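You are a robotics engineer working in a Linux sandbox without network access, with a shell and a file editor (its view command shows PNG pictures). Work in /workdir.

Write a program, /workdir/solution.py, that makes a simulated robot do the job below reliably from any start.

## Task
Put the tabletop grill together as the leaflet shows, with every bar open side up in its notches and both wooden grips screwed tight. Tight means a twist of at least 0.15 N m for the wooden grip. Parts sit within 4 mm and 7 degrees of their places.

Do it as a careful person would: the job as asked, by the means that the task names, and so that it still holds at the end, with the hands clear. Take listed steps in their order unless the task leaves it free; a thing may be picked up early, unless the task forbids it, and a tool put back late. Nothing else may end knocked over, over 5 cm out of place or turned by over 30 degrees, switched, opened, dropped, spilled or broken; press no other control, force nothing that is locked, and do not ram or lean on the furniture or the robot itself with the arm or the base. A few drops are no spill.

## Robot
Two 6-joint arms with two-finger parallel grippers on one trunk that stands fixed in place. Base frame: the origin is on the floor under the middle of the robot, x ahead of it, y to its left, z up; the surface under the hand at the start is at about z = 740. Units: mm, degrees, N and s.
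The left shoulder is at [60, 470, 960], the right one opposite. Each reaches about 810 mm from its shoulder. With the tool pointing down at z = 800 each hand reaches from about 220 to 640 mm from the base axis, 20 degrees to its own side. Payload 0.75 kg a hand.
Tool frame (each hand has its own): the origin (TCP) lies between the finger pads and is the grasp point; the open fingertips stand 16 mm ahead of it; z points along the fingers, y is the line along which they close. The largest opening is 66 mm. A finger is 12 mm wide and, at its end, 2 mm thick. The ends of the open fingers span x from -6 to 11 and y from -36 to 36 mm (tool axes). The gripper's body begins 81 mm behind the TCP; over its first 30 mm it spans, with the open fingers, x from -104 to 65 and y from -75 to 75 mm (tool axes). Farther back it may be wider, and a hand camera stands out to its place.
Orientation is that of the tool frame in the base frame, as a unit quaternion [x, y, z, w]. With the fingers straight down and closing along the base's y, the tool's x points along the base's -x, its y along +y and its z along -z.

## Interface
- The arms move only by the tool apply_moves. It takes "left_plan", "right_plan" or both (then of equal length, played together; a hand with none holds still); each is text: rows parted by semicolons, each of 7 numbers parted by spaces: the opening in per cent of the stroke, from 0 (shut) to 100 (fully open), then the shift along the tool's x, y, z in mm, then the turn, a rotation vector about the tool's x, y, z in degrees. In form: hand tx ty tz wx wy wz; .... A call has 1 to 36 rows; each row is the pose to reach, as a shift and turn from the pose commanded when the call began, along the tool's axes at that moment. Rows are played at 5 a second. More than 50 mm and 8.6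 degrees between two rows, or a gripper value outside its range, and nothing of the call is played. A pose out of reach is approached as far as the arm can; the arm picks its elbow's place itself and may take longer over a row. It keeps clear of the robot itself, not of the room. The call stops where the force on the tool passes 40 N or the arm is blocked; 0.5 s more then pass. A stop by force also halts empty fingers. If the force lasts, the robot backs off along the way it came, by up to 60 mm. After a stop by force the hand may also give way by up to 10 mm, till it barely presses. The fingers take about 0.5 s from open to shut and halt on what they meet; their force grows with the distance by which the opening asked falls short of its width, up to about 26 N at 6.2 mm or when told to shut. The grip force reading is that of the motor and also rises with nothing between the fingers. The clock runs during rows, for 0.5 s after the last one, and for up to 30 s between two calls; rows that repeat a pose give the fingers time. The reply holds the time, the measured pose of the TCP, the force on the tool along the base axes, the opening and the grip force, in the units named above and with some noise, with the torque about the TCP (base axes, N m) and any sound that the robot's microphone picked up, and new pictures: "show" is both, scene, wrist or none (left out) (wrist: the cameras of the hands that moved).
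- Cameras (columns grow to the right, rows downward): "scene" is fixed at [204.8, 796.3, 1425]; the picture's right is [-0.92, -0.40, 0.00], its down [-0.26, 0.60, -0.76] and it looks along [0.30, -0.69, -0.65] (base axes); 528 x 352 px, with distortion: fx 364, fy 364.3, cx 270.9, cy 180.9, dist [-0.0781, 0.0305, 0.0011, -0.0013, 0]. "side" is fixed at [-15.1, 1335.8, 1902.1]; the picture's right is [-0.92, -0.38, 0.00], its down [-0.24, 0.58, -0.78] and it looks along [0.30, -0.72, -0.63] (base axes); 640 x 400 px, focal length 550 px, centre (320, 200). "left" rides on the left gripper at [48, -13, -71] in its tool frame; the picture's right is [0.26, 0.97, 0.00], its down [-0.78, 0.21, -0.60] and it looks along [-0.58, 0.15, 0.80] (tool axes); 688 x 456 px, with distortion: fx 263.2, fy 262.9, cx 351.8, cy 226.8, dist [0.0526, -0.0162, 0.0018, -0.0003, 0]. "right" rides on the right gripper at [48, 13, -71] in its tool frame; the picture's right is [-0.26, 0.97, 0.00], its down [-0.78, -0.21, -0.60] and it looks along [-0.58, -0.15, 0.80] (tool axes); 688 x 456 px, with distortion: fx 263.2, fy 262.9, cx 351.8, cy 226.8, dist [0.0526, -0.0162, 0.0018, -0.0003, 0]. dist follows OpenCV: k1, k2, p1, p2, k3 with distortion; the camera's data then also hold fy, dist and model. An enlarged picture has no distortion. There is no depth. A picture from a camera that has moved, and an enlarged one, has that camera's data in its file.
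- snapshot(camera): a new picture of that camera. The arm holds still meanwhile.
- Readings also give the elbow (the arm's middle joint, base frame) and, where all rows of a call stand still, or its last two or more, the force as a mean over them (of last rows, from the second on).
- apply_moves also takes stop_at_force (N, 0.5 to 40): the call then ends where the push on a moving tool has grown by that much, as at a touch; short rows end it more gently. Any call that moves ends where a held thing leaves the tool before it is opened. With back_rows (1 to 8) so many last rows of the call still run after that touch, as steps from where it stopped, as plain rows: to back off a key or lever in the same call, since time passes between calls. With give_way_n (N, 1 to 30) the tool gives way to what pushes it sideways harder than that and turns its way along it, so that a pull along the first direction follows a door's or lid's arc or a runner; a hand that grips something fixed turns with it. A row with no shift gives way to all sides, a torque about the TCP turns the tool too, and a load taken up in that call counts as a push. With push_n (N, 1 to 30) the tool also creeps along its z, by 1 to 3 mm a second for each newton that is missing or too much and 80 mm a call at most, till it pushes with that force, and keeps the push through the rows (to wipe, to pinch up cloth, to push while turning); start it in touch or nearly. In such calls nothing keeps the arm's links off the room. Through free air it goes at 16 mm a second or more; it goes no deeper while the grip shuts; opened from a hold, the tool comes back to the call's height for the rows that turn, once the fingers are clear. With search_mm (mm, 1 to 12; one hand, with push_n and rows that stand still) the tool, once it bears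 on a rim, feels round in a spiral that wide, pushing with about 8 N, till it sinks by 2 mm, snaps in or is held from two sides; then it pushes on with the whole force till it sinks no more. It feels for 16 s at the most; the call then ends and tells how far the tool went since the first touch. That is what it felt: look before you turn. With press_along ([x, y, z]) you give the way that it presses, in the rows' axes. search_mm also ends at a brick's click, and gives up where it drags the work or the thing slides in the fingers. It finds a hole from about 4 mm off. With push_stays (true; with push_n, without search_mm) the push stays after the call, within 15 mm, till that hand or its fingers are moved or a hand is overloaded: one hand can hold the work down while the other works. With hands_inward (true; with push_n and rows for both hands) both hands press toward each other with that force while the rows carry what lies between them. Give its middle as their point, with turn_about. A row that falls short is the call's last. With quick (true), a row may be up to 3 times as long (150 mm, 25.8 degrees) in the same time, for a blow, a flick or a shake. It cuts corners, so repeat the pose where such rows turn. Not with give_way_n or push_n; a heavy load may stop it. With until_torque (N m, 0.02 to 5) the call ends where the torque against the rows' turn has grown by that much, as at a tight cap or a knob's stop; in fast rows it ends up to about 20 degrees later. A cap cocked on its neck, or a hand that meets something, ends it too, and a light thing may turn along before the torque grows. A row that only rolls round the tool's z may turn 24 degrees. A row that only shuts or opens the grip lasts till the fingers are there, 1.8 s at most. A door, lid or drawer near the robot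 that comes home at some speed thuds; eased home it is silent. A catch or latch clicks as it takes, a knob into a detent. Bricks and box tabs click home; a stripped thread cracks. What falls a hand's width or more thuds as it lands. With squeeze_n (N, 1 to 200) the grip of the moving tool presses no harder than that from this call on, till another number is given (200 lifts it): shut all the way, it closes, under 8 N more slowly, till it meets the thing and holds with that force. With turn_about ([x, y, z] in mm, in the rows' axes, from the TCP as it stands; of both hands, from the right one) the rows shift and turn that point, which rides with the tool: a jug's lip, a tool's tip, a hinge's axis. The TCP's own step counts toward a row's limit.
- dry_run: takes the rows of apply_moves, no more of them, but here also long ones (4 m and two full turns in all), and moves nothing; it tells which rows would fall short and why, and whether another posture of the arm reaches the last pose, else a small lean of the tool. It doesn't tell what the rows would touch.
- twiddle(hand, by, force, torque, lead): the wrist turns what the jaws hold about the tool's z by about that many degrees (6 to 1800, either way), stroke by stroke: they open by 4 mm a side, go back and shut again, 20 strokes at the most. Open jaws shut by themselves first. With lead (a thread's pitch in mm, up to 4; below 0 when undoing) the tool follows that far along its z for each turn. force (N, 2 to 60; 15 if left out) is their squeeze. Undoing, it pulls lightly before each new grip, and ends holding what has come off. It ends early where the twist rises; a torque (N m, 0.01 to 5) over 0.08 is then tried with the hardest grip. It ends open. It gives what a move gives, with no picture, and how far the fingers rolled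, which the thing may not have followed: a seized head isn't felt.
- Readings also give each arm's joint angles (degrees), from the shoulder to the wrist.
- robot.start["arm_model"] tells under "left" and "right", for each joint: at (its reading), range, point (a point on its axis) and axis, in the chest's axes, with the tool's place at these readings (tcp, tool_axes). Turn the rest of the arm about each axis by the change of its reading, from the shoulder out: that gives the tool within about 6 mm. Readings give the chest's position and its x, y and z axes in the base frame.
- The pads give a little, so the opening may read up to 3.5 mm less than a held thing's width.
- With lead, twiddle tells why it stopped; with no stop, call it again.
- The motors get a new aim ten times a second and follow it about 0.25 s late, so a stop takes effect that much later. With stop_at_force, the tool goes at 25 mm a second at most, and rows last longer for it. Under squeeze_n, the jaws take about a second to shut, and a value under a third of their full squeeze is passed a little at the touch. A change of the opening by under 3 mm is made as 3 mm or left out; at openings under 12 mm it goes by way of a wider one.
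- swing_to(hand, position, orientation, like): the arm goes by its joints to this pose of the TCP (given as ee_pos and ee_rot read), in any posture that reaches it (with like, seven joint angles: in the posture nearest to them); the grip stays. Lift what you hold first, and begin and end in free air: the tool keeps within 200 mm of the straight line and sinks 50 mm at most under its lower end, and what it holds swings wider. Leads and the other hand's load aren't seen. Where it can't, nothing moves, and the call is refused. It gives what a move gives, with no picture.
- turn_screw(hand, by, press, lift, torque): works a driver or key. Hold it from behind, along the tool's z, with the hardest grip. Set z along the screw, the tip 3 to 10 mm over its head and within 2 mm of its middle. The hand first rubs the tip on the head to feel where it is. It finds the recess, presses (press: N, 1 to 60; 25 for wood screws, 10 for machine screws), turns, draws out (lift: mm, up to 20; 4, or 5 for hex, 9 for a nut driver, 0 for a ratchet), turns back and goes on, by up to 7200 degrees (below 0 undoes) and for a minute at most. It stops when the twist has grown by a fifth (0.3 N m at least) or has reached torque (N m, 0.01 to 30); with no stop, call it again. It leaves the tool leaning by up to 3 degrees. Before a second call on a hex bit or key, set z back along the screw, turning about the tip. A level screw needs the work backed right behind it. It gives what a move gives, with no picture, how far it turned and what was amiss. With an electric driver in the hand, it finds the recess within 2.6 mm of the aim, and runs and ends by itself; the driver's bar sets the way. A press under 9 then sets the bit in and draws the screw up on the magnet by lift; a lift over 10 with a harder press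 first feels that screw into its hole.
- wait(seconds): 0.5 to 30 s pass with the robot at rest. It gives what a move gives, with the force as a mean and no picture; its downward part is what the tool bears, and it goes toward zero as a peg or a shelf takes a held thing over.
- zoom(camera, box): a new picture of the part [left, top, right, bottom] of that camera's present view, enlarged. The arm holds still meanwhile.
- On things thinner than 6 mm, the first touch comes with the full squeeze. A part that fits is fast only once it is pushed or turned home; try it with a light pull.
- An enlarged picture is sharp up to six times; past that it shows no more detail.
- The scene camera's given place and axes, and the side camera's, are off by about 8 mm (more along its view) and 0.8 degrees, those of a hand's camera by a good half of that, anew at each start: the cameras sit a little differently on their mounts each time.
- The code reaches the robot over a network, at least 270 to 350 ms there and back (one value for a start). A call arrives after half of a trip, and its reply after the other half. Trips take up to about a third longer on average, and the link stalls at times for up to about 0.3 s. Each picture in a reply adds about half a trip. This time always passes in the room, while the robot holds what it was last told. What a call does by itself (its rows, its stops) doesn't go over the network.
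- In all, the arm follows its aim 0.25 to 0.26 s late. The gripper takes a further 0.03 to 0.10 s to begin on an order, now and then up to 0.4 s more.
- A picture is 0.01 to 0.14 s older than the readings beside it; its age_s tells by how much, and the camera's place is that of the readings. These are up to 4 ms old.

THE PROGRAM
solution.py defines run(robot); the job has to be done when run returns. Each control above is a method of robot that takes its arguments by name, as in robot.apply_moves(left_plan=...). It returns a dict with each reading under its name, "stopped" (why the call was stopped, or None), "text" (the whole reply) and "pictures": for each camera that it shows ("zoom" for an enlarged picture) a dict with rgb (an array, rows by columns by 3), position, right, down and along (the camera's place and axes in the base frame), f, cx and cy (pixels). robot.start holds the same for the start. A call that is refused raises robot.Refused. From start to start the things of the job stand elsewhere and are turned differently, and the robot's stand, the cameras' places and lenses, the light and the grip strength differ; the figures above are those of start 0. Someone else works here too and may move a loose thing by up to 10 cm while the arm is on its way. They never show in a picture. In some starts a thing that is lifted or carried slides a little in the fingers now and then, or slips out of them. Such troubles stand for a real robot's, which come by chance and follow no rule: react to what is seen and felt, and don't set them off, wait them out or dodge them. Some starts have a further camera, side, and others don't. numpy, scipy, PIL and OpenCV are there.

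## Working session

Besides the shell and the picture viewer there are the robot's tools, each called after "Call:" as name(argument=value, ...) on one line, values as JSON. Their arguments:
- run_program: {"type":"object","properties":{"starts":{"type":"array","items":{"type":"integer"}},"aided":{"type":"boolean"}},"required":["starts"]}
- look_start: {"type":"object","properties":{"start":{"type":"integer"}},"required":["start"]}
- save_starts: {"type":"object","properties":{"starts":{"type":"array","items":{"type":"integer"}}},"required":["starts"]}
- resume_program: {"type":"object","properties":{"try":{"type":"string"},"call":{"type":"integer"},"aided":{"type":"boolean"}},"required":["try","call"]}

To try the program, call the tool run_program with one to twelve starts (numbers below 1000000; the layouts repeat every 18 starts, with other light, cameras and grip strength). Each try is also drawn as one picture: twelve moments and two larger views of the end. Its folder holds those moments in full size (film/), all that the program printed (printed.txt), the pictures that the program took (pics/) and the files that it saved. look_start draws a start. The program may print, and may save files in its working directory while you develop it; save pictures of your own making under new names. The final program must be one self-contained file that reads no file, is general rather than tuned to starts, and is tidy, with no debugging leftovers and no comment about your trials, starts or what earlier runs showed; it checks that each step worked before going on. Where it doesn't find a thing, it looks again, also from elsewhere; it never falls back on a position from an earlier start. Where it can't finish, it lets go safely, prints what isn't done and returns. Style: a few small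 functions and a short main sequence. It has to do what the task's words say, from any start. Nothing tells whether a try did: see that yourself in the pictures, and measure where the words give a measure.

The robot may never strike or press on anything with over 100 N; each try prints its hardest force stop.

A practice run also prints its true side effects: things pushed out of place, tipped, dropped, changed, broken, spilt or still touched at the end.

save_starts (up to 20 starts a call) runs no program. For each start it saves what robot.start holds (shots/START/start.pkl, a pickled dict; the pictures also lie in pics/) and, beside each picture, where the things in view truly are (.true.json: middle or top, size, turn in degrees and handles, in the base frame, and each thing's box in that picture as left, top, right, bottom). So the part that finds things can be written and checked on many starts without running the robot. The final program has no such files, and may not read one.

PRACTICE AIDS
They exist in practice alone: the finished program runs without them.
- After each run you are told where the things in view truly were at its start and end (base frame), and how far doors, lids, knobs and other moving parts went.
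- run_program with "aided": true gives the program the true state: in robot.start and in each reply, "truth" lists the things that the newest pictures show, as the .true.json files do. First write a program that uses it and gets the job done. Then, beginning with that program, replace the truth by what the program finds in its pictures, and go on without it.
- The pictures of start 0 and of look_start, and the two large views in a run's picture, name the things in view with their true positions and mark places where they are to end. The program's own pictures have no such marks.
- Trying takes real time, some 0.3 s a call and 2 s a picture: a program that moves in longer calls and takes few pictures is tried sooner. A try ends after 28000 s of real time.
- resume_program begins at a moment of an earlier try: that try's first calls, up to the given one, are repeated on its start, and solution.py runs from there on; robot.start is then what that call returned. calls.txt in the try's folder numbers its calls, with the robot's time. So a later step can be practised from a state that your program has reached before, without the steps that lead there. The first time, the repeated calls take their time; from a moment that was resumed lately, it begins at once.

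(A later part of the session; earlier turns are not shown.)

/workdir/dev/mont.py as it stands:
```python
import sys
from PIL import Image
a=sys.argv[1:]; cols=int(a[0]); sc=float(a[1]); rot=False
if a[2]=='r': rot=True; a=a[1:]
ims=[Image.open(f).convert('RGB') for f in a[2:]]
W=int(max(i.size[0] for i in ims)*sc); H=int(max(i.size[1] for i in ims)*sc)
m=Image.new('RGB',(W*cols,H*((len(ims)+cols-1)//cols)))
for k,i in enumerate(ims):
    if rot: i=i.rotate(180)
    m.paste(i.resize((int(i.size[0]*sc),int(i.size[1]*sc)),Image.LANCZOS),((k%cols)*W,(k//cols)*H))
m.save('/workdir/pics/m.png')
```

Call:
run_program(starts=[0,1,2,3,4,5,6,7,8])

```text
start 0: the program ran to its end; ended at 57 s after 36 calls; force stops 0; side effects: none; picture: runs/010_start0/film.png
truly, at the start (base frame, mm): grill firebox middle [519.0, 34.0, 787.0], turned -177.0 degrees; grill bar middle [562.0, 484.0, 761.0], turned -105.0 degrees; grill bar middle [554.0, 455.0, 761.0], turned -105.0 degrees; grill bar middle [546.0, 426.0, 761.0], turned -105.0 degrees; grill bar middle [538.0, 397.0, 761.0], turned -105.0 degrees; grill bar middle [530.0, 368.0, 761.0], turned -105.0 degrees; grill bar middle [522.0, 339.0, 761.0], turned -105.0 degrees; grill bar middle [514.0, 310.0, 761.0], turned -105.0 degrees; notched bearer middle [517.0, -157.0, 766.0], turned -6.0 degrees; notched bearer middle [513.0, -195.0, 766.0], turned -6.0 degrees; grease gutter middle [509.0, -237.0, 756.0], turned -6.0 degrees; coal pan middle [441.0, -308.0, 767.0], turned -6.0 degrees; grease cup middle [569.0, -317.0, 765.0], turned -96.0 degrees; wooden grip middle [628.0, -298.0, 773.0], turned -96.0 degrees; wooden grip middle [623.0, -348.0, 773.0], turned -96.0 degrees; grill parts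 board middle [507.0, -251.0, 750.0], turned -96.0 degrees
truly, at the end (base frame, mm): grill firebox middle [519.0, 34.0, 787.0], turned -177.0 degrees; grill bar middle [562.0, 484.0, 761.0], turned -105.0 degrees; grill bar middle [554.0, 455.0, 761.0], turned -105.0 degrees; grill bar middle [546.0, 426.0, 761.0], turned -105.0 degrees; grill bar middle [538.0, 397.0, 761.0], turned -105.0 degrees; grill bar middle [530.0, 368.0, 761.0], turned -105.0 degrees; grill bar middle [522.0, 339.0, 761.0], turned -105.0 degrees; grill bar middle [514.0, 310.0, 761.0], turned -105.0 degrees; notched bearer middle [517.0, -157.0, 766.0], turned -6.0 degrees; notched bearer middle [513.0, -195.0, 766.0], turned -6.0 degrees; grease gutter middle [509.0, -237.0, 756.0], turned -6.0 degrees; coal pan middle [441.0, -308.0, 767.0], turned -6.0 degrees; grease cup middle [569.0, -317.0, 765.0], turned -96.0 degrees; wooden grip middle [628.0, -298.0, 773.0], turned -96.0 degrees; wooden grip middle [623.0, -348.0, 773.0], turned -96.0 degrees; grill bar board middle [538.0, 397.0, 751.0], turned -105.0 degrees

start 1: the program ran to its end; ended at 53 s after 36 calls; force stops 0; side effects: none; picture: runs/010_start1/film.png
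truly, at the start (base frame, mm): grill firebox middle [405.0, -66.0, 787.0], turned -93.0 degrees; grill bar middle [391.0, 364.0, 761.0], turned -99.0 degrees; grill bar middle [386.0, 335.0, 761.0], turned -99.0 degrees; grill bar middle [381.0, 305.0, 761.0], turned -99.0 degrees; grill bar middle [376.0, 275.0, 761.0], turned -99.0 degrees; grill bar middle [371.0, 246.0, 761.0], turned -99.0 degrees; grill bar middle [367.0, 216.0, 761.0], turned -99.0 degrees; grill bar middle [362.0, 187.0, 761.0], turned -99.0 degrees; notched bearer middle [400.0, -301.0, 766.0], turned 0.0 degrees; notched bearer middle [400.0, -339.0, 766.0], turned 0.0 degrees; grease gutter middle [442.0, -376.0, 756.0], turned -177.0 degrees; coal pan middle [281.0, -472.0, 767.0], turned -1.0 degrees; grease cup middle [475.0, -441.0, 765.0], turned 38.0 degrees; wooden grip middle [525.0, -430.0, 773.0], turned -90.0 degrees; wooden grip middle [525.0, -480.0, 773.0], turned -90.0 degrees; grill parts board middle [400.0, -395.0, 750.0], turned -90.0 degrees
truly, at the end (base frame, mm): grill firebox middle [405.0, -66.0, 787.0], turned -93.0 degrees; grill bar middle [391.0, 364.0, 761.0], turned -99.0 degrees; grill bar middle [386.0, 335.0, 761.0], turned -99.0 degrees; grill bar middle [381.0, 305.0, 761.0], turned -99.0 degrees; grill bar middle [376.0, 275.0, 761.0], turned -99.0 degrees; grill bar middle [371.0, 246.0, 761.0], turned -99.0 degrees; grill bar middle [367.0, 216.0, 761.0], turned -99.0 degrees; grill bar middle [362.0, 187.0, 761.0], turned -99.0 degrees; notched bearer middle [400.0, -301.0, 766.0], turned 0.0 degrees; notched bearer middle [400.0, -339.0, 766.0], turned 0.0 degrees; grease gutter middle [442.0, -376.0, 756.0], turned -177.0 degrees; coal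 pan middle [281.0, -472.0, 767.0], turned -1.0 degrees; grease cup middle [475.0, -441.0, 765.0], turned 38.0 degrees; wooden grip middle [525.0, -430.0, 773.0], turned -90.0 degrees; wooden grip middle [525.0, -480.0, 773.0], turned -90.0 degrees; grill parts board middle [400.0, -395.0, 750.0], turned -90.0 degrees

start 2: the program ran to its end; ended at 56 s after 36 calls; force stops 0; side effects: none; picture: runs/010_start2/film.png
truly, at the start (base frame, mm): grill firebox middle [491.0, 33.0, 787.0], turned -93.0 degrees; grill bar middle [441.0, 457.0, 761.0], turned -90.0 degrees; grill bar middle [441.0, 427.0, 761.0], turned -90.0 degrees; grill bar middle [441.0, 397.0, 761.0], turned -90.0 degrees; grill bar middle [441.0, 367.0, 761.0], turned -90.0 degrees; grill bar middle [441.0, 337.0, 761.0], turned -90.0 degrees; grill bar middle [441.0, 307.0, 761.0], turned -90.0 degrees; grill bar middle [442.0, 277.0, 761.0], turned -90.0 degrees; notched bearer middle [450.0, -201.0, 766.0], turned 0.0 degrees; notched bearer middle [450.0, -239.0, 766.0], turned 0.0 degrees; grease gutter middle [450.0, -281.0, 756.0], turned 0.0 degrees; coal pan middle [362.0, -403.0, 767.0], turned -161.0 degrees; grease cup middle [518.0, -355.0, 765.0], turned -90.0 degrees; wooden grip middle [575.0, -330.0, 773.0], turned -90.0 degrees; wooden grip middle [577.0, -396.0, 762.0], turned -155.0 degrees; grill parts board middle [450.0, -295.0, 750.0], turned -90.0 degrees
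truly, at the end (base frame, mm): grill firebox middle [491.0, 33.0, 787.0], turned -93.0 degrees; grill bar middle [441.0, 457.0, 761.0], turned -90.0 degrees; grill bar middle [441.0, 427.0, 761.0], turned -90.0 degrees; grill bar middle [441.0, 397.0, 761.0], turned -90.0 degrees; grill bar middle [441.0, 367.0, 761.0], turned -90.0 degrees; grill bar middle [441.0, 337.0, 761.0], turned -90.0 degrees; grill bar middle [441.0, 307.0, 761.0], turned -90.0 degrees; grill bar middle [442.0, 277.0, 761.0], turned -90.0 degrees; notched bearer middle [450.0, -201.0, 766.0], turned 0.0 degrees; notched bearer middle [450.0, -239.0, 766.0], turned 0.0 degrees; grease gutter middle [450.0, -281.0, 756.0], turned 0.0 degrees; coal pan middle [362.0, -403.0, 767.0], turned -161.0 degrees; grease cup middle [518.0, -355.0, 765.0], turned -90.0 degrees; wooden grip middle [575.0, -330.0, 773.0], turned -90.0 degrees; wooden grip middle [577.0, -396.0, 762.0], turned -155.0 degrees; grill bar board middle [441.0, 367.0, 751.0], turned -90.0 degrees

start 3: the program ran to its end; ended at 55 s after 36 calls; force stops 0; side effects: none; picture: runs/010_start3/film.png
truly, at the start (base frame, mm): grill firebox middle [616.0, 85.0, 787.0], turned -90.0 degrees; grill bar middle [500.0, 546.0, 755.0], turned 69.0 degrees; grill bar middle [523.0, 483.0, 761.0], turned -97.0 degrees; grill bar middle [520.0, 453.0, 761.0], turned -97.0 degrees; grill bar middle [516.0, 424.0, 761.0], turned -97.0 degrees; grill bar middle [513.0, 394.0, 761.0], turned -97.0 degrees; grill bar middle [509.0, 364.0, 761.0], turned -97.0 degrees; grill bar middle [506.0, 334.0, 761.0], turned -97.0 degrees; notched bearer middle [542.0, -154.0, 766.0], turned -2.0 degrees; notched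 bearer middle [540.0, -192.0, 766.0], turned -2.0 degrees; grease gutter middle [539.0, -234.0, 756.0], turned -2.0 degrees; coal pan middle [463.0, -353.0, 767.0], turned 139.0 degrees; grease cup middle [604.0, -310.0, 765.0], turned -92.0 degrees; wooden grip middle [724.0, -276.0, 754.0], turned 169.0 degrees; wooden grip middle [661.0, -337.0, 773.0], turned -92.0 degrees; grill bar board middle [516.0, 424.0, 751.0], turned -97.0 degrees
truly, at the end (base frame, mm): grill firebox middle [616.0, 85.0, 787.0], turned -90.0 degrees; grill bar middle [500.0, 546.0, 755.0], turned 69.0 degrees; grill bar middle [523.0, 483.0, 761.0], turned -97.0 degrees; grill bar middle [520.0, 453.0, 761.0], turned -97.0 degrees; grill bar middle [516.0, 424.0, 761.0], turned -97.0 degrees; grill bar middle [513.0, 394.0, 761.0], turned -97.0 degrees; grill bar middle [509.0, 364.0, 761.0], turned -97.0 degrees; grill bar middle [506.0, 334.0, 761.0], turned -97.0 degrees; notched bearer middle [542.0, -154.0, 766.0], turned -2.0 degrees; notched bearer middle [540.0, -192.0, 766.0], turned -2.0 degrees; grease gutter middle [539.0, -234.0, 756.0], turned -2.0 degrees; coal pan middle [463.0, -353.0, 767.0], turned 139.0 degrees; grease cup middle [604.0, -310.0, 765.0], turned -92.0 degrees; wooden grip middle [724.0, -276.0, 754.0], turned 169.0 degrees; wooden grip middle [661.0, -337.0, 773.0], turned -92.0 degrees; grill bar board middle [516.0, 424.0, 751.0], turned -97.0 degrees

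start 4: the program ran to its end; ended at 55 s after 36 calls; force stops 0; side effects: none; picture: runs/010_start4/film.png
truly, at the start (base frame, mm): grill firebox middle [412.0, 11.0, 787.0], turned -24.0 degrees; grill bar middle [446.0, 430.0, 761.0], turned -119.0 degrees; grill bar middle [432.0, 404.0, 761.0], turned -119.0 degrees; grill bar middle [417.0, 377.0, 761.0], turned -119.0 degrees; grill bar middle [403.0, 351.0, 761.0], turned -119.0 degrees; grill bar middle [388.0, 325.0, 761.0], turned -119.0 degrees; grill bar middle [374.0, 299.0, 761.0], turned -119.0 degrees; grill bar middle [360.0, 272.0, 761.0], turned -119.0 degrees; notched bearer middle [400.0, -201.0, 766.0], turned 0.0 degrees; notched bearer middle [400.0, -239.0, 766.0], turned 0.0 degrees; grease gutter middle [400.0, -281.0, 756.0], turned 0.0 degrees; coal pan middle [346.0, -403.0, 767.0], turned 98.0 degrees; grease cup middle [439.0, -341.0, 765.0], turned 19.0 degrees; wooden grip middle [544.0, -323.0, 762.0], turned -116.0 degrees; wooden grip middle [525.0, -380.0, 773.0], turned -90.0 degrees; grill parts board middle [400.0, -295.0, 750.0], turned -90.0 degrees
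truly, at the end (base frame, mm): grill firebox middle [412.0, 11.0, 787.0], turned -24.0 degrees; grill bar middle [446.0, 430.0, 761.0], turned -119.0 degrees; grill bar middle [432.0, 404.0, 761.0], turned -119.0 degrees; grill bar middle [417.0, 377.0, 761.0], turned -119.0 degrees; grill bar middle [403.0, 351.0, 761.0], turned -119.0 degrees; grill bar middle [388.0, 325.0, 761.0], turned -119.0 degrees; grill bar middle [374.0, 299.0, 761.0], turned -119.0 degrees; grill bar middle [360.0, 272.0, 761.0], turned -119.0 degrees; notched bearer middle [400.0, -201.0, 766.0], turned 0.0 degrees; notched bearer middle [400.0, -239.0, 766.0], turned 0.0 degrees; grease gutter middle [400.0, -281.0, 756.0], turned 0.0 degrees; coal pan middle [346.0, -403.0, 767.0], turned 98.0 degrees; grease cup middle [439.0, -341.0, 765.0], turned 19.0 degrees; wooden grip middle [544.0, -323.0, 762.0], turned -116.0 degrees; wooden grip middle [525.0, -380.0, 773.0], turned -90.0 degrees; grill bar board middle [403.0, 351.0, 751.0], turned -119.0 degrees

start 5: the program ran to its end; ended at 58 s after 36 calls; force stops 0; side effects: none; picture: runs/010_start5/film.png
truly, at the start (base frame, mm): grill firebox middle [405.0, 139.0, 787.0], turned -91.0 degrees; grill bar middle [465.0, 566.0, 761.0], turned -96.0 degrees; grill bar middle [462.0, 536.0, 761.0], turned -96.0 degrees; grill bar middle [459.0, 506.0, 761.0], turned -96.0 degrees; grill bar middle [455.0, 477.0, 761.0], turned -96.0 degrees; grill bar middle [452.0, 447.0, 761.0], turned -96.0 degrees; grill bar middle [449.0, 417.0, 761.0], turned -96.0 degrees; grill bar middle [446.0, 387.0, 761.0], turned -96.0 degrees; notched bearer middle [407.0, -106.0, 766.0], turned -1.0 degrees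; notched bearer middle [406.0, -144.0, 766.0], turned -1.0 degrees; grease gutter middle [406.0, -186.0, 756.0], turned -1.0 degrees; coal pan middle [300.0, -304.0, 767.0], turned 36.0 degrees; grease cup middle [461.0, -295.0, 765.0], turned 4.0 degrees; wooden grip middle [530.0, -236.0, 773.0], turned -91.0 degrees; wooden grip middle [530.0, -286.0, 773.0], turned -91.0 degrees; grill parts board middle [406.0, -200.0, 750.0], turned -91.0 degrees
truly, at the end (base frame, mm): grill firebox middle [405.0, 139.0, 787.0], turned -91.0 degrees; grill bar middle [465.0, 566.0, 761.0], turned -96.0 degrees; grill bar middle [462.0, 536.0, 761.0], turned -96.0 degrees; grill bar middle [459.0, 506.0, 761.0], turned -96.0 degrees; grill bar middle [455.0, 477.0, 761.0], turned -96.0 degrees; grill bar middle [452.0, 447.0, 761.0], turned -96.0 degrees; grill bar middle [449.0, 417.0, 761.0], turned -96.0 degrees; grill bar middle [446.0, 387.0, 761.0], turned -96.0 degrees; notched bearer middle [407.0, -106.0, 766.0], turned -1.0 degrees; notched bearer middle [406.0, -144.0, 766.0], turned -1.0 degrees; grease gutter middle [406.0, -186.0, 756.0], turned -1.0 degrees; coal pan middle [300.0, -304.0, 767.0], turned 36.0 degrees; grease cup middle [461.0, -295.0, 765.0], turned 4.0 degrees; wooden grip middle [530.0, -236.0, 773.0], turned -91.0 degrees; wooden grip middle [530.0, -286.0, 773.0], turned -91.0 degrees; grill bar board middle [455.0, 477.0, 751.0], turned -96.0 degrees

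start 6: the program ran to its end; ended at 53 s after 36 calls; force stops 0; side effects: none; picture: runs/010_start6/film.png
truly, at the start (base frame, mm): grill firebox middle [428.0, -60.0, 787.0], turned 6.0 degrees; grill bar middle [328.0, 393.0, 761.0], turned -93.0 degrees; grill bar middle [326.0, 363.0, 761.0], turned -93.0 degrees; grill bar middle [325.0, 333.0, 761.0], turned -93.0 degrees; grill bar middle [323.0, 303.0, 761.0], turned -93.0 degrees; grill bar middle [322.0, 273.0, 761.0], turned -93.0 degrees; grill bar middle [320.0, 243.0, 761.0], turned -93.0 degrees; grill bar middle [318.0, 213.0, 761.0], turned -93.0 degrees; notched bearer middle [410.0, -258.0, 766.0], turned -2.0 degrees; notched bearer middle [409.0, -296.0, 766.0], turned -2.0 degrees; grease gutter middle [408.0, -338.0, 756.0], turned -2.0 degrees; coal pan middle [345.0, -414.0, 767.0], turned -2.0 degrees; grease cup middle [473.0, -414.0, 765.0], turned -92.0 degrees; wooden grip middle [531.0, -391.0, 773.0], turned -92.0 degrees; wooden grip middle [529.0, -441.0, 773.0], turned -92.0 degrees; grill parts board middle [407.0, -352.0, 750.0], turned -92.0 degrees
truly, at the end (base frame, mm): grill firebox middle [428.0, -60.0, 787.0], turned 6.0 degrees; grill bar middle [328.0, 393.0, 761.0], turned -93.0 degrees; grill bar middle [326.0, 363.0, 761.0], turned -93.0 degrees; grill bar middle [325.0, 333.0, 761.0], turned -93.0 degrees; grill bar middle [323.0, 303.0, 761.0], turned -93.0 degrees; grill bar middle [322.0, 273.0, 761.0], turned -93.0 degrees; grill bar middle [320.0, 243.0, 761.0], turned -93.0 degrees; grill bar middle [318.0, 213.0, 761.0], turned -93.0 degrees; notched bearer middle [410.0, -258.0, 766.0], turned -2.0 degrees; notched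 bearer middle [409.0, -296.0, 766.0], turned -2.0 degrees; grease gutter middle [408.0, -338.0, 756.0], turned -2.0 degrees; coal pan middle [345.0, -414.0, 767.0], turned -2.0 degrees; grease cup middle [473.0, -414.0, 765.0], turned -92.0 degrees; wooden grip middle [531.0, -391.0, 773.0], turned -92.0 degrees; wooden grip middle [529.0, -441.0, 773.0], turned -92.0 degrees; grill parts board middle [407.0, -352.0, 750.0], turned -92.0 degrees

start 7: the program ran to its end; ended at 57 s after 36 calls; force stops 0; side effects: none; picture: runs/010_start7/film.png
truly, at the start (base frame, mm): grill firebox middle [424.0, 80.0, 787.0], turned 175.0 degrees; grill bar middle [338.0, 504.0, 761.0], turned -81.0 degrees; grill bar middle [342.0, 474.0, 761.0], turned -81.0 degrees; grill bar middle [347.0, 444.0, 761.0], turned -81.0 degrees; grill bar middle [351.0, 415.0, 761.0], turned -81.0 degrees; grill bar middle [356.0, 385.0, 761.0], turned -81.0 degrees; grill bar middle [360.0, 355.0, 761.0], turned -81.0 degrees; grill bar middle [364.0, 326.0, 761.0], turned -81.0 degrees; notched bearer middle [400.0, -151.0, 766.0], turned 0.0 degrees; notched bearer middle [400.0, -189.0, 766.0], turned 0.0 degrees; grease gutter middle [400.0, -231.0, 756.0], turned 0.0 degrees; coal pan middle [315.0, -328.0, 767.0], turned -6.0 degrees; grease cup middle [468.0, -305.0, 765.0], turned -90.0 degrees; wooden grip middle [525.0, -280.0, 773.0], turned -90.0 degrees; wooden grip middle [513.0, -353.0, 762.0], turned -159.0 degrees; grill parts board middle [400.0, -245.0, 750.0], turned -90.0 degrees
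truly, at the end (base frame, mm): grill firebox middle [424.0, 80.0, 787.0], turned 175.0 degrees; grill bar middle [338.0, 504.0, 761.0], turned -81.0 degrees; grill bar middle [342.0, 474.0, 761.0], turned -81.0 degrees; grill bar middle [347.0, 444.0, 761.0], turned -81.0 degrees; grill bar middle [351.0, 415.0, 761.0], turned -81.0 degrees; grill bar middle [356.0, 385.0, 761.0], turned -81.0 degrees; grill bar middle [360.0, 355.0, 761.0], turned -81.0 degrees; grill bar middle [364.0, 326.0, 761.0], turned -81.0 degrees; notched bearer middle [400.0, -151.0, 766.0], turned 0.0 degrees; notched bearer middle [400.0, -189.0, 766.0], turned 0.0 degrees; grease gutter middle [400.0, -231.0, 756.0], turned 0.0 degrees; coal pan middle [315.0, -328.0, 767.0], turned -6.0 degrees; grease cup middle [468.0, -305.0, 765.0], turned -90.0 degrees; wooden grip middle [525.0, -280.0, 773.0], turned -90.0 degrees; wooden grip middle [513.0, -353.0, 762.0], turned -159.0 degrees; grill bar board middle [351.0, 415.0, 751.0], turned -81.0 degrees

start 8: the program ran to its end; ended at 57 s after 36 calls; force stops 0; side effects: none; picture: runs/010_start8/film.png
truly, at the start (base frame, mm): grill firebox middle [515.0, 81.0, 787.0], turned -92.0 degrees; grill bar middle [438.0, 518.0, 761.0], turned -98.0 degrees; grill bar middle [434.0, 488.0, 761.0], turned -98.0 degrees; grill bar middle [430.0, 458.0, 761.0], turned -98.0 degrees; grill bar middle [426.0, 428.0, 761.0], turned -98.0 degrees; grill bar middle [422.0, 399.0, 761.0], turned -98.0 degrees; grill bar middle [418.0, 369.0, 761.0], turned -98.0 degrees; grill bar middle [414.0, 339.0, 761.0], turned -98.0 degrees; notched bearer middle [450.0, -151.0, 766.0], turned 0.0 degrees; notched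 bearer middle [450.0, -189.0, 766.0], turned 0.0 degrees; grease gutter middle [450.0, -231.0, 756.0], turned 0.0 degrees; coal pan middle [378.0, -321.0, 767.0], turned -165.0 degrees; grease cup middle [518.0, -305.0, 765.0], turned -90.0 degrees; wooden grip middle [575.0, -280.0, 773.0], turned -90.0 degrees; wooden grip middle [566.0, -354.0, 762.0], turned -161.0 degrees; grill bar board middle [426.0, 428.0, 751.0], turned -98.0 degrees
truly, at the end (base frame, mm): grill firebox middle [515.0, 81.0, 787.0], turned -92.0 degrees; grill bar middle [438.0, 518.0, 761.0], turned -98.0 degrees; grill bar middle [434.0, 488.0, 761.0], turned -98.0 degrees; grill bar middle [430.0, 458.0, 761.0], turned -98.0 degrees; grill bar middle [426.0, 428.0, 761.0], turned -98.0 degrees; grill bar middle [422.0, 399.0, 761.0], turned -98.0 degrees; grill bar middle [418.0, 369.0, 761.0], turned -98.0 degrees; grill bar middle [414.0, 339.0, 761.0], turned -98.0 degrees; notched bearer middle [450.0, -151.0, 766.0], turned 0.0 degrees; notched bearer middle [450.0, -189.0, 766.0], turned 0.0 degrees; grease gutter middle [450.0, -231.0, 756.0], turned 0.0 degrees; coal pan middle [378.0, -321.0, 767.0], turned -165.0 degrees; grease cup middle [518.0, -305.0, 765.0], turned -90.0 degrees; wooden grip middle [575.0, -280.0, 773.0], turned -90.0 degrees; wooden grip middle [566.0, -354.0, 762.0], turned -161.0 degrees; grill bar board middle [426.0, 428.0, 751.0], turned -98.0 degrees
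```

```bash
cd /workdir; ls runs/010_start3/pics | tr '\n' ' '; python dev/mont.py 4 0.5 $(ls runs/010_start3/pics/*.png | grep -v 000_)
```

```text
000_left.json 000_left.png 000_right.json 000_right.png 000_scene.json 000_scene.png 000_side.json 000_side.png 005_left.json 005_left.png 007_left.json 007_left.png 010_left.json 010_left.png 012_left.json 012_left.png 015_left.json 015_left.png 017_left.json 017_left.png 020_left.json 020_left.png 022_left.json 022_left.png 026_right.json 026_right.png 028_right.json 028_right.png 031_right.json 031_right.png 034_right.json 034_right.png 036_right.json 036_right.png 039_right.json 039_right.png 041_right.json 041_right.png 044_right.json 044_right.png 
```

View /workdir/pics/m.png

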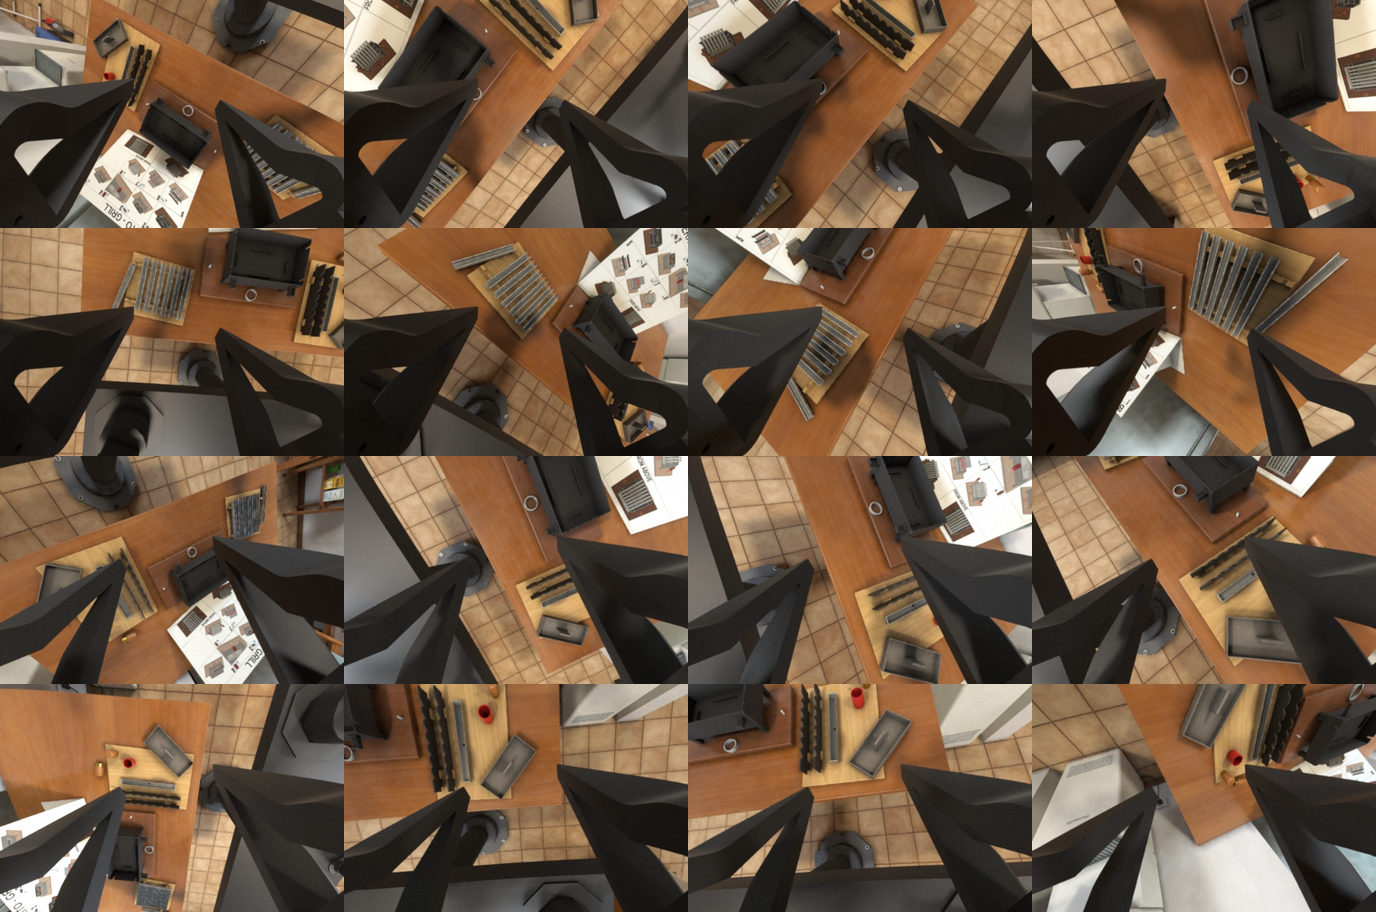

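Call:
run_program(starts=[9,10,13,14,15,16,17])

```text
start 9: the program ran to its end; ended at 57 s after 36 calls; force stops 0; side effects: none; picture: runs/011_start9/film.png
truly, at the start (base frame, mm): grill firebox middle [415.0, -10.0, 787.0], turned -90.0 degrees; grill bar middle [499.0, 453.0, 746.0], turned -78.0 degrees; grill bar middle [454.0, 375.0, 761.0], turned -87.0 degrees; grill bar middle [456.0, 345.0, 761.0], turned -87.0 degrees; grill bar middle [458.0, 315.0, 761.0], turned -87.0 degrees; grill bar middle [460.0, 285.0, 761.0], turned -87.0 degrees; grill bar middle [462.0, 255.0, 761.0], turned -87.0 degrees; grill bar middle [464.0, 225.0, 761.0], turned -87.0 degrees; notched bearer middle [395.0, -257.0, 766.0], turned -2.0 degrees; notched bearer middle [394.0, -295.0, 766.0], turned -2.0 degrees; grease gutter middle [392.0, -337.0, 756.0], turned -2.0 degrees; coal pan middle [330.0, -413.0, 767.0], turned -2.0 degrees; grease cup middle [458.0, -413.0, 765.0], turned -92.0 degrees; wooden grip middle [516.0, -390.0, 773.0], turned -92.0 degrees; wooden grip middle [514.0, -440.0, 773.0], turned -92.0 degrees; grill bar board middle [458.0, 315.0, 751.0], turned -87.0 degrees
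truly, at the end (base frame, mm): grill firebox middle [415.0, -10.0, 787.0], turned -90.0 degrees; grill bar middle [499.0, 453.0, 746.0], turned -78.0 degrees; grill bar middle [454.0, 375.0, 761.0], turned -87.0 degrees; grill bar middle [456.0, 345.0, 761.0], turned -87.0 degrees; grill bar middle [458.0, 315.0, 761.0], turned -87.0 degrees; grill bar middle [460.0, 285.0, 761.0], turned -87.0 degrees; grill bar middle [462.0, 255.0, 761.0], turned -87.0 degrees; grill bar middle [464.0, 225.0, 761.0], turned -87.0 degrees; notched bearer middle [395.0, -257.0, 766.0], turned -2.0 degrees; notched bearer middle [394.0, -295.0, 766.0], turned -2.0 degrees; grease gutter middle [392.0, -337.0, 756.0], turned -2.0 degrees; coal pan middle [330.0, -413.0, 767.0], turned -2.0 degrees; grease cup middle [458.0, -413.0, 765.0], turned -92.0 degrees; wooden grip middle [516.0, -390.0, 773.0], turned -92.0 degrees; wooden grip middle [514.0, -440.0, 773.0], turned -92.0 degrees; grill parts board middle [392.0, -351.0, 750.0], turned -92.0 degrees

start 10: the program ran to its end; ended at 55 s after 36 calls; force stops 0; side effects: none; picture: runs/011_start10/film.png
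truly, at the start (base frame, mm): grill firebox middle [557.0, 84.0, 787.0], turned -91.0 degrees; grill bar middle [606.0, 511.0, 761.0], turned -96.0 degrees; grill bar middle [603.0, 481.0, 761.0], turned -96.0 degrees; grill bar middle [600.0, 451.0, 761.0], turned -96.0 degrees; grill bar middle [596.0, 421.0, 761.0], turned -96.0 degrees; grill bar middle [593.0, 392.0, 761.0], turned -96.0 degrees; grill bar middle [590.0, 362.0, 761.0], turned -96.0 degrees; grill bar middle [586.0, 332.0, 761.0], turned -96.0 degrees; notched bearer middle [543.0, -160.0, 766.0], turned 3.0 degrees; notched bearer middle [546.0, -198.0, 766.0], turned 3.0 degrees; grease gutter middle [548.0, -240.0, 756.0], turned 3.0 degrees; coal pan middle [493.0, -321.0, 767.0], turned 3.0 degrees; grease cup middle [620.0, -310.0, 765.0], turned -87.0 degrees; wooden grip middle [676.0, -281.0, 773.0], turned -87.0 degrees; wooden grip middle [674.0, -348.0, 762.0], turned 135.0 degrees; grill bar board middle [596.0, 421.0, 751.0], turned -96.0 degrees
truly, at the end (base frame, mm): grill firebox middle [557.0, 84.0, 787.0], turned -91.0 degrees; grill bar middle [606.0, 511.0, 761.0], turned -96.0 degrees; grill bar middle [603.0, 481.0, 761.0], turned -96.0 degrees; grill bar middle [600.0, 451.0, 761.0], turned -96.0 degrees; grill bar middle [596.0, 421.0, 761.0], turned -96.0 degrees; grill bar middle [593.0, 392.0, 761.0], turned -96.0 degrees; grill bar middle [590.0, 362.0, 761.0], turned -96.0 degrees; grill bar middle [586.0, 332.0, 761.0], turned -96.0 degrees; notched bearer middle [543.0, -160.0, 766.0], turned 3.0 degrees; notched bearer middle [546.0, -198.0, 766.0], turned 3.0 degrees; grease gutter middle [548.0, -240.0, 756.0], turned 3.0 degrees; coal pan middle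 [493.0, -321.0, 767.0], turned 3.0 degrees; grease cup middle [620.0, -310.0, 765.0], turned -87.0 degrees; wooden grip middle [676.0, -281.0, 773.0], turned -87.0 degrees; wooden grip middle [674.0, -348.0, 762.0], turned 135.0 degrees; grill bar board middle [596.0, 421.0, 751.0], turned -96.0 degrees

start 13: the program ran to its end; ended at 55 s after 36 calls; force stops 0; side effects: none; picture: runs/011_start13/film.png
truly, at the start (base frame, mm): grill firebox middle [405.0, -68.0, 787.0], turned -88.0 degrees; grill bar middle [341.0, 355.0, 761.0], turned -83.0 degrees; grill bar middle [345.0, 326.0, 761.0], turned -83.0 degrees; grill bar middle [349.0, 296.0, 761.0], turned -83.0 degrees; grill bar middle [352.0, 266.0, 761.0], turned -83.0 degrees; grill bar middle [356.0, 236.0, 761.0], turned -83.0 degrees; grill bar middle [360.0, 207.0, 761.0], turned -83.0 degrees; grill bar middle [364.0, 177.0, 761.0], turned -83.0 degrees; notched bearer middle [371.0, -306.0, 766.0], turned 3.0 degrees; notched bearer middle [372.0, -344.0, 766.0], turned 3.0 degrees; grease gutter middle [374.0, -386.0, 756.0], turned 3.0 degrees; coal pan middle [318.0, -466.0, 767.0], turned 3.0 degrees; grease cup middle [446.0, -457.0, 765.0], turned -87.0 degrees; wooden grip middle [517.0, -408.0, 762.0], turned 139.0 degrees; wooden grip middle [504.0, -479.0, 773.0], turned -87.0 degrees; grill parts board middle [375.0, -400.0, 750.0], turned -87.0 degrees
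truly, at the end (base frame, mm): grill firebox middle [405.0, -68.0, 787.0], turned -88.0 degrees; grill bar middle [341.0, 355.0, 761.0], turned -83.0 degrees; grill bar middle [345.0, 326.0, 761.0], turned -83.0 degrees; grill bar middle [349.0, 296.0, 761.0], turned -83.0 degrees; grill bar middle [352.0, 266.0, 761.0], turned -83.0 degrees; grill bar middle [356.0, 236.0, 761.0], turned -83.0 degrees; grill bar middle [360.0, 207.0, 761.0], turned -83.0 degrees; grill bar middle [364.0, 177.0, 761.0], turned -83.0 degrees; notched bearer middle [371.0, -306.0, 766.0], turned 3.0 degrees; notched bearer middle [372.0, -344.0, 766.0], turned 3.0 degrees; grease gutter middle [374.0, -386.0, 756.0], turned 3.0 degrees; coal pan middle [318.0, -466.0, 767.0], turned 3.0 degrees; grease cup middle [446.0, -457.0, 765.0], turned -87.0 degrees; wooden grip middle [517.0, -408.0, 762.0], turned 139.0 degrees; wooden grip middle [504.0, -479.0, 773.0], turned -87.0 degrees; grill parts board middle [375.0, -400.0, 750.0], turned -87.0 degrees

start 14: the program ran to its end; ended at 54 s after 36 calls; force stops 0; side effects: none; picture: runs/011_start14/film.png
truly, at the start (base frame, mm): grill firebox middle [465.0, -132.0, 787.0], turned -178.0 degrees; grill bar middle [436.0, 325.0, 761.0], turned -113.0 degrees; grill bar middle [424.0, 297.0, 761.0], turned -113.0 degrees; grill bar middle [412.0, 270.0, 761.0], turned -113.0 degrees; grill bar middle [401.0, 242.0, 761.0], turned -113.0 degrees; grill bar middle [389.0, 215.0, 761.0], turned -113.0 degrees; grill bar middle [377.0, 187.0, 761.0], turned -113.0 degrees; grill bar middle [365.0, 159.0, 761.0], turned -113.0 degrees; notched bearer middle [473.0, -294.0, 766.0], turned -4.0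 degrees; notched bearer middle [470.0, -332.0, 766.0], turned -4.0 degrees; grease gutter middle [467.0, -374.0, 756.0], turned -4.0 degrees; coal pan middle [402.0, -448.0, 767.0], turned -4.0 degrees; grease cup middle [522.0, -432.0, 765.0], turned 153.0 degrees; wooden grip middle [589.0, -432.0, 773.0], turned -94.0 degrees; wooden grip middle [513.0, -492.0, 762.0], turned -97.0 degrees; grill parts board middle [466.0, -388.0, 750.0], turned -94.0 degrees
truly, at the end (base frame, mm): grill firebox middle [465.0, -132.0, 787.0], turned -178.0 degrees; grill bar middle [436.0, 325.0, 761.0], turned -113.0 degrees; grill bar middle [424.0, 297.0, 761.0], turned -113.0 degrees; grill bar middle [412.0, 270.0, 761.0], turned -113.0 degrees; grill bar middle [401.0, 242.0, 761.0], turned -113.0 degrees; grill bar middle [389.0, 215.0, 761.0], turned -113.0 degrees; grill bar middle [377.0, 187.0, 761.0], turned -113.0 degrees; grill bar middle [365.0, 159.0, 761.0], turned -113.0 degrees; notched bearer middle [473.0, -294.0, 766.0], turned -4.0 degrees; notched bearer middle [470.0, -332.0, 766.0], turned -4.0 degrees; grease gutter middle [467.0, -374.0, 756.0], turned -4.0 degrees; coal pan middle [402.0, -448.0, 767.0], turned -4.0 degrees; grease cup middle [522.0, -432.0, 765.0], turned 153.0 degrees; wooden grip middle [589.0, -432.0, 773.0], turned -94.0 degrees; wooden grip middle [513.0, -492.0, 762.0], turned -97.0 degrees; grill parts board middle [466.0, -388.0, 750.0], turned -94.0 degrees

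start 15: the program ran to its end; ended at 57 s after 36 calls; force stops 0; side effects: none; picture: runs/011_start15/film.png
truly, at the start (base frame, mm): grill firebox middle [465.0, -10.0, 787.0], turned -90.0 degrees; grill bar middle [555.0, 444.0, 752.0], turned 91.0 degrees; grill bar middle [458.0, 397.0, 761.0], turned -99.0 degrees; grill bar middle [453.0, 367.0, 761.0], turned -99.0 degrees; grill bar middle [448.0, 337.0, 761.0], turned -99.0 degrees; grill bar middle [444.0, 308.0, 761.0], turned -99.0 degrees; grill bar middle [439.0, 278.0, 761.0], turned -99.0 degrees; grill bar middle [435.0, 249.0, 761.0], turned -99.0 degrees; notched bearer middle [443.0, -257.0, 766.0], turned 3.0 degrees; notched bearer middle [445.0, -295.0, 766.0], turned 3.0 degrees; grease gutter middle [447.0, -337.0, 756.0], turned 3.0 degrees; coal pan middle [360.0, -444.0, 767.0], turned 177.0 degrees; grease cup middle [518.0, -408.0, 765.0], turned -87.0 degrees; wooden grip middle [574.0, -380.0, 773.0], turned -87.0 degrees; wooden grip middle [576.0, -475.0, 756.0], turned 172.0 degrees; grill parts board middle [447.0, -351.0, 750.0], turned -87.0 degrees
truly, at the end (base frame, mm): grill firebox middle [465.0, -10.0, 787.0], turned -90.0 degrees; grill bar middle [555.0, 444.0, 752.0], turned 91.0 degrees; grill bar middle [458.0, 397.0, 761.0], turned -99.0 degrees; grill bar middle [453.0, 367.0, 761.0], turned -99.0 degrees; grill bar middle [448.0, 337.0, 761.0], turned -99.0 degrees; grill bar middle [444.0, 308.0, 761.0], turned -99.0 degrees; grill bar middle [439.0, 278.0, 761.0], turned -99.0 degrees; grill bar middle [435.0, 249.0, 761.0], turned -99.0 degrees; notched bearer middle [443.0, -257.0, 766.0], turned 3.0 degrees; notched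 bearer middle [445.0, -295.0, 766.0], turned 3.0 degrees; grease gutter middle [447.0, -337.0, 756.0], turned 3.0 degrees; coal pan middle [360.0, -444.0, 767.0], turned 177.0 degrees; grease cup middle [518.0, -408.0, 765.0], turned -87.0 degrees; wooden grip middle [574.0, -380.0, 773.0], turned -87.0 degrees; wooden grip middle [576.0, -475.0, 756.0], turned 172.0 degrees; grill parts board middle [447.0, -351.0, 750.0], turned -87.0 degrees

start 16: the program ran to its end; ended at 57 s after 36 calls; force stops 0; side effects: none; picture: runs/011_start16/film.png
truly, at the start (base frame, mm): grill firebox middle [422.0, 34.0, 787.0], turned -88.0 degrees; grill bar middle [434.0, 468.0, 761.0], turned -96.0 degrees; grill bar middle [431.0, 438.0, 761.0], turned -96.0 degrees; grill bar middle [428.0, 408.0, 761.0], turned -96.0 degrees; grill bar middle [425.0, 378.0, 761.0], turned -96.0 degrees; grill bar middle [422.0, 348.0, 761.0], turned -96.0 degrees; grill bar middle [419.0, 318.0, 761.0], turned -96.0 degrees; grill bar middle [416.0, 288.0, 761.0], turned -96.0 degrees; notched bearer middle [400.0, -201.0, 766.0], turned 0.0 degrees; notched bearer middle [400.0, -239.0, 766.0], turned 0.0 degrees; grease gutter middle [400.0, -281.0, 756.0], turned 0.0 degrees; coal pan middle [301.0, -395.0, 767.0], turned -16.0 degrees; grease cup middle [469.0, -373.0, 765.0], turned 127.0 degrees; wooden grip middle [525.0, -330.0, 773.0], turned -90.0 degrees; wooden grip middle [511.0, -527.0, 754.0], turned 81.0 degrees; grill parts board middle [400.0, -295.0, 750.0], turned -90.0 degrees
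truly, at the end (base frame, mm): grill firebox middle [422.0, 34.0, 787.0], turned -88.0 degrees; grill bar middle [434.0, 468.0, 761.0], turned -96.0 degrees; grill bar middle [431.0, 438.0, 761.0], turned -96.0 degrees; grill bar middle [428.0, 408.0, 761.0], turned -96.0 degrees; grill bar middle [425.0, 378.0, 761.0], turned -96.0 degrees; grill bar middle [422.0, 348.0, 761.0], turned -96.0 degrees; grill bar middle [419.0, 318.0, 761.0], turned -96.0 degrees; grill bar middle [416.0, 288.0, 761.0], turned -96.0 degrees; notched bearer middle [400.0, -201.0, 766.0], turned 0.0 degrees; notched bearer middle [400.0, -239.0, 766.0], turned 0.0 degrees; grease gutter middle [400.0, -281.0, 756.0], turned 0.0 degrees; coal pan middle [301.0, -395.0, 767.0], turned -16.0 degrees; grease cup middle [469.0, -373.0, 765.0], turned 127.0 degrees; wooden grip middle [525.0, -330.0, 773.0], turned -90.0 degrees; wooden grip middle [511.0, -527.0, 754.0], turned 81.0 degrees; grill bar board middle [425.0, 378.0, 751.0], turned -96.0 degrees

start 17: the program ran to its end; ended at 56 s after 36 calls; force stops 0; side effects: none; picture: runs/011_start17/film.png
truly, at the start (base frame, mm): grill firebox middle [467.0, 137.0, 787.0], turned -91.0 degrees; grill bar middle [386.0, 567.0, 761.0], turned -77.0 degrees; grill bar middle [393.0, 538.0, 761.0], turned -77.0 degrees; grill bar middle [399.0, 509.0, 761.0], turned -77.0 degrees; grill bar middle [406.0, 479.0, 761.0], turned -77.0 degrees; grill bar middle [412.0, 450.0, 761.0], turned -77.0 degrees; grill bar middle [419.0, 421.0, 761.0], turned -77.0 degrees; grill bar middle [426.0, 391.0, 761.0], turned -77.0 degrees; notched bearer middle [461.0, -101.0, 766.0], turned -3.0 degrees; notched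 bearer middle [459.0, -139.0, 766.0], turned -3.0 degrees; grease gutter middle [457.0, -181.0, 756.0], turned -3.0 degrees; coal pan middle [354.0, -290.0, 767.0], turned 173.0 degrees; grease cup middle [517.0, -285.0, 765.0], turned -73.0 degrees; wooden grip middle [579.0, -237.0, 773.0], turned -93.0 degrees; wooden grip middle [559.0, -414.0, 754.0], turned -96.0 degrees; grill parts board middle [456.0, -195.0, 750.0], turned -93.0 degrees
truly, at the end (base frame, mm): grill firebox middle [467.0, 137.0, 787.0], turned -91.0 degrees; grill bar middle [386.0, 567.0, 761.0], turned -77.0 degrees; grill bar middle [393.0, 538.0, 761.0], turned -77.0 degrees; grill bar middle [399.0, 509.0, 761.0], turned -77.0 degrees; grill bar middle [406.0, 479.0, 761.0], turned -77.0 degrees; grill bar middle [412.0, 450.0, 761.0], turned -77.0 degrees; grill bar middle [419.0, 421.0, 761.0], turned -77.0 degrees; grill bar middle [426.0, 391.0, 761.0], turned -77.0 degrees; notched bearer middle [461.0, -101.0, 766.0], turned -3.0 degrees; notched bearer middle [459.0, -139.0, 766.0], turned -3.0 degrees; grease gutter middle [457.0, -181.0, 756.0], turned -3.0 degrees; coal pan middle [354.0, -290.0, 767.0], turned 173.0 degrees; grease cup middle [517.0, -285.0, 765.0], turned -73.0 degrees; wooden grip middle [579.0, -237.0, 773.0], turned -93.0 degrees; wooden grip middle [559.0, -414.0, 754.0], turned -96.0 degrees; grill bar board middle [406.0, 479.0, 751.0], turned -77.0 degrees
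```

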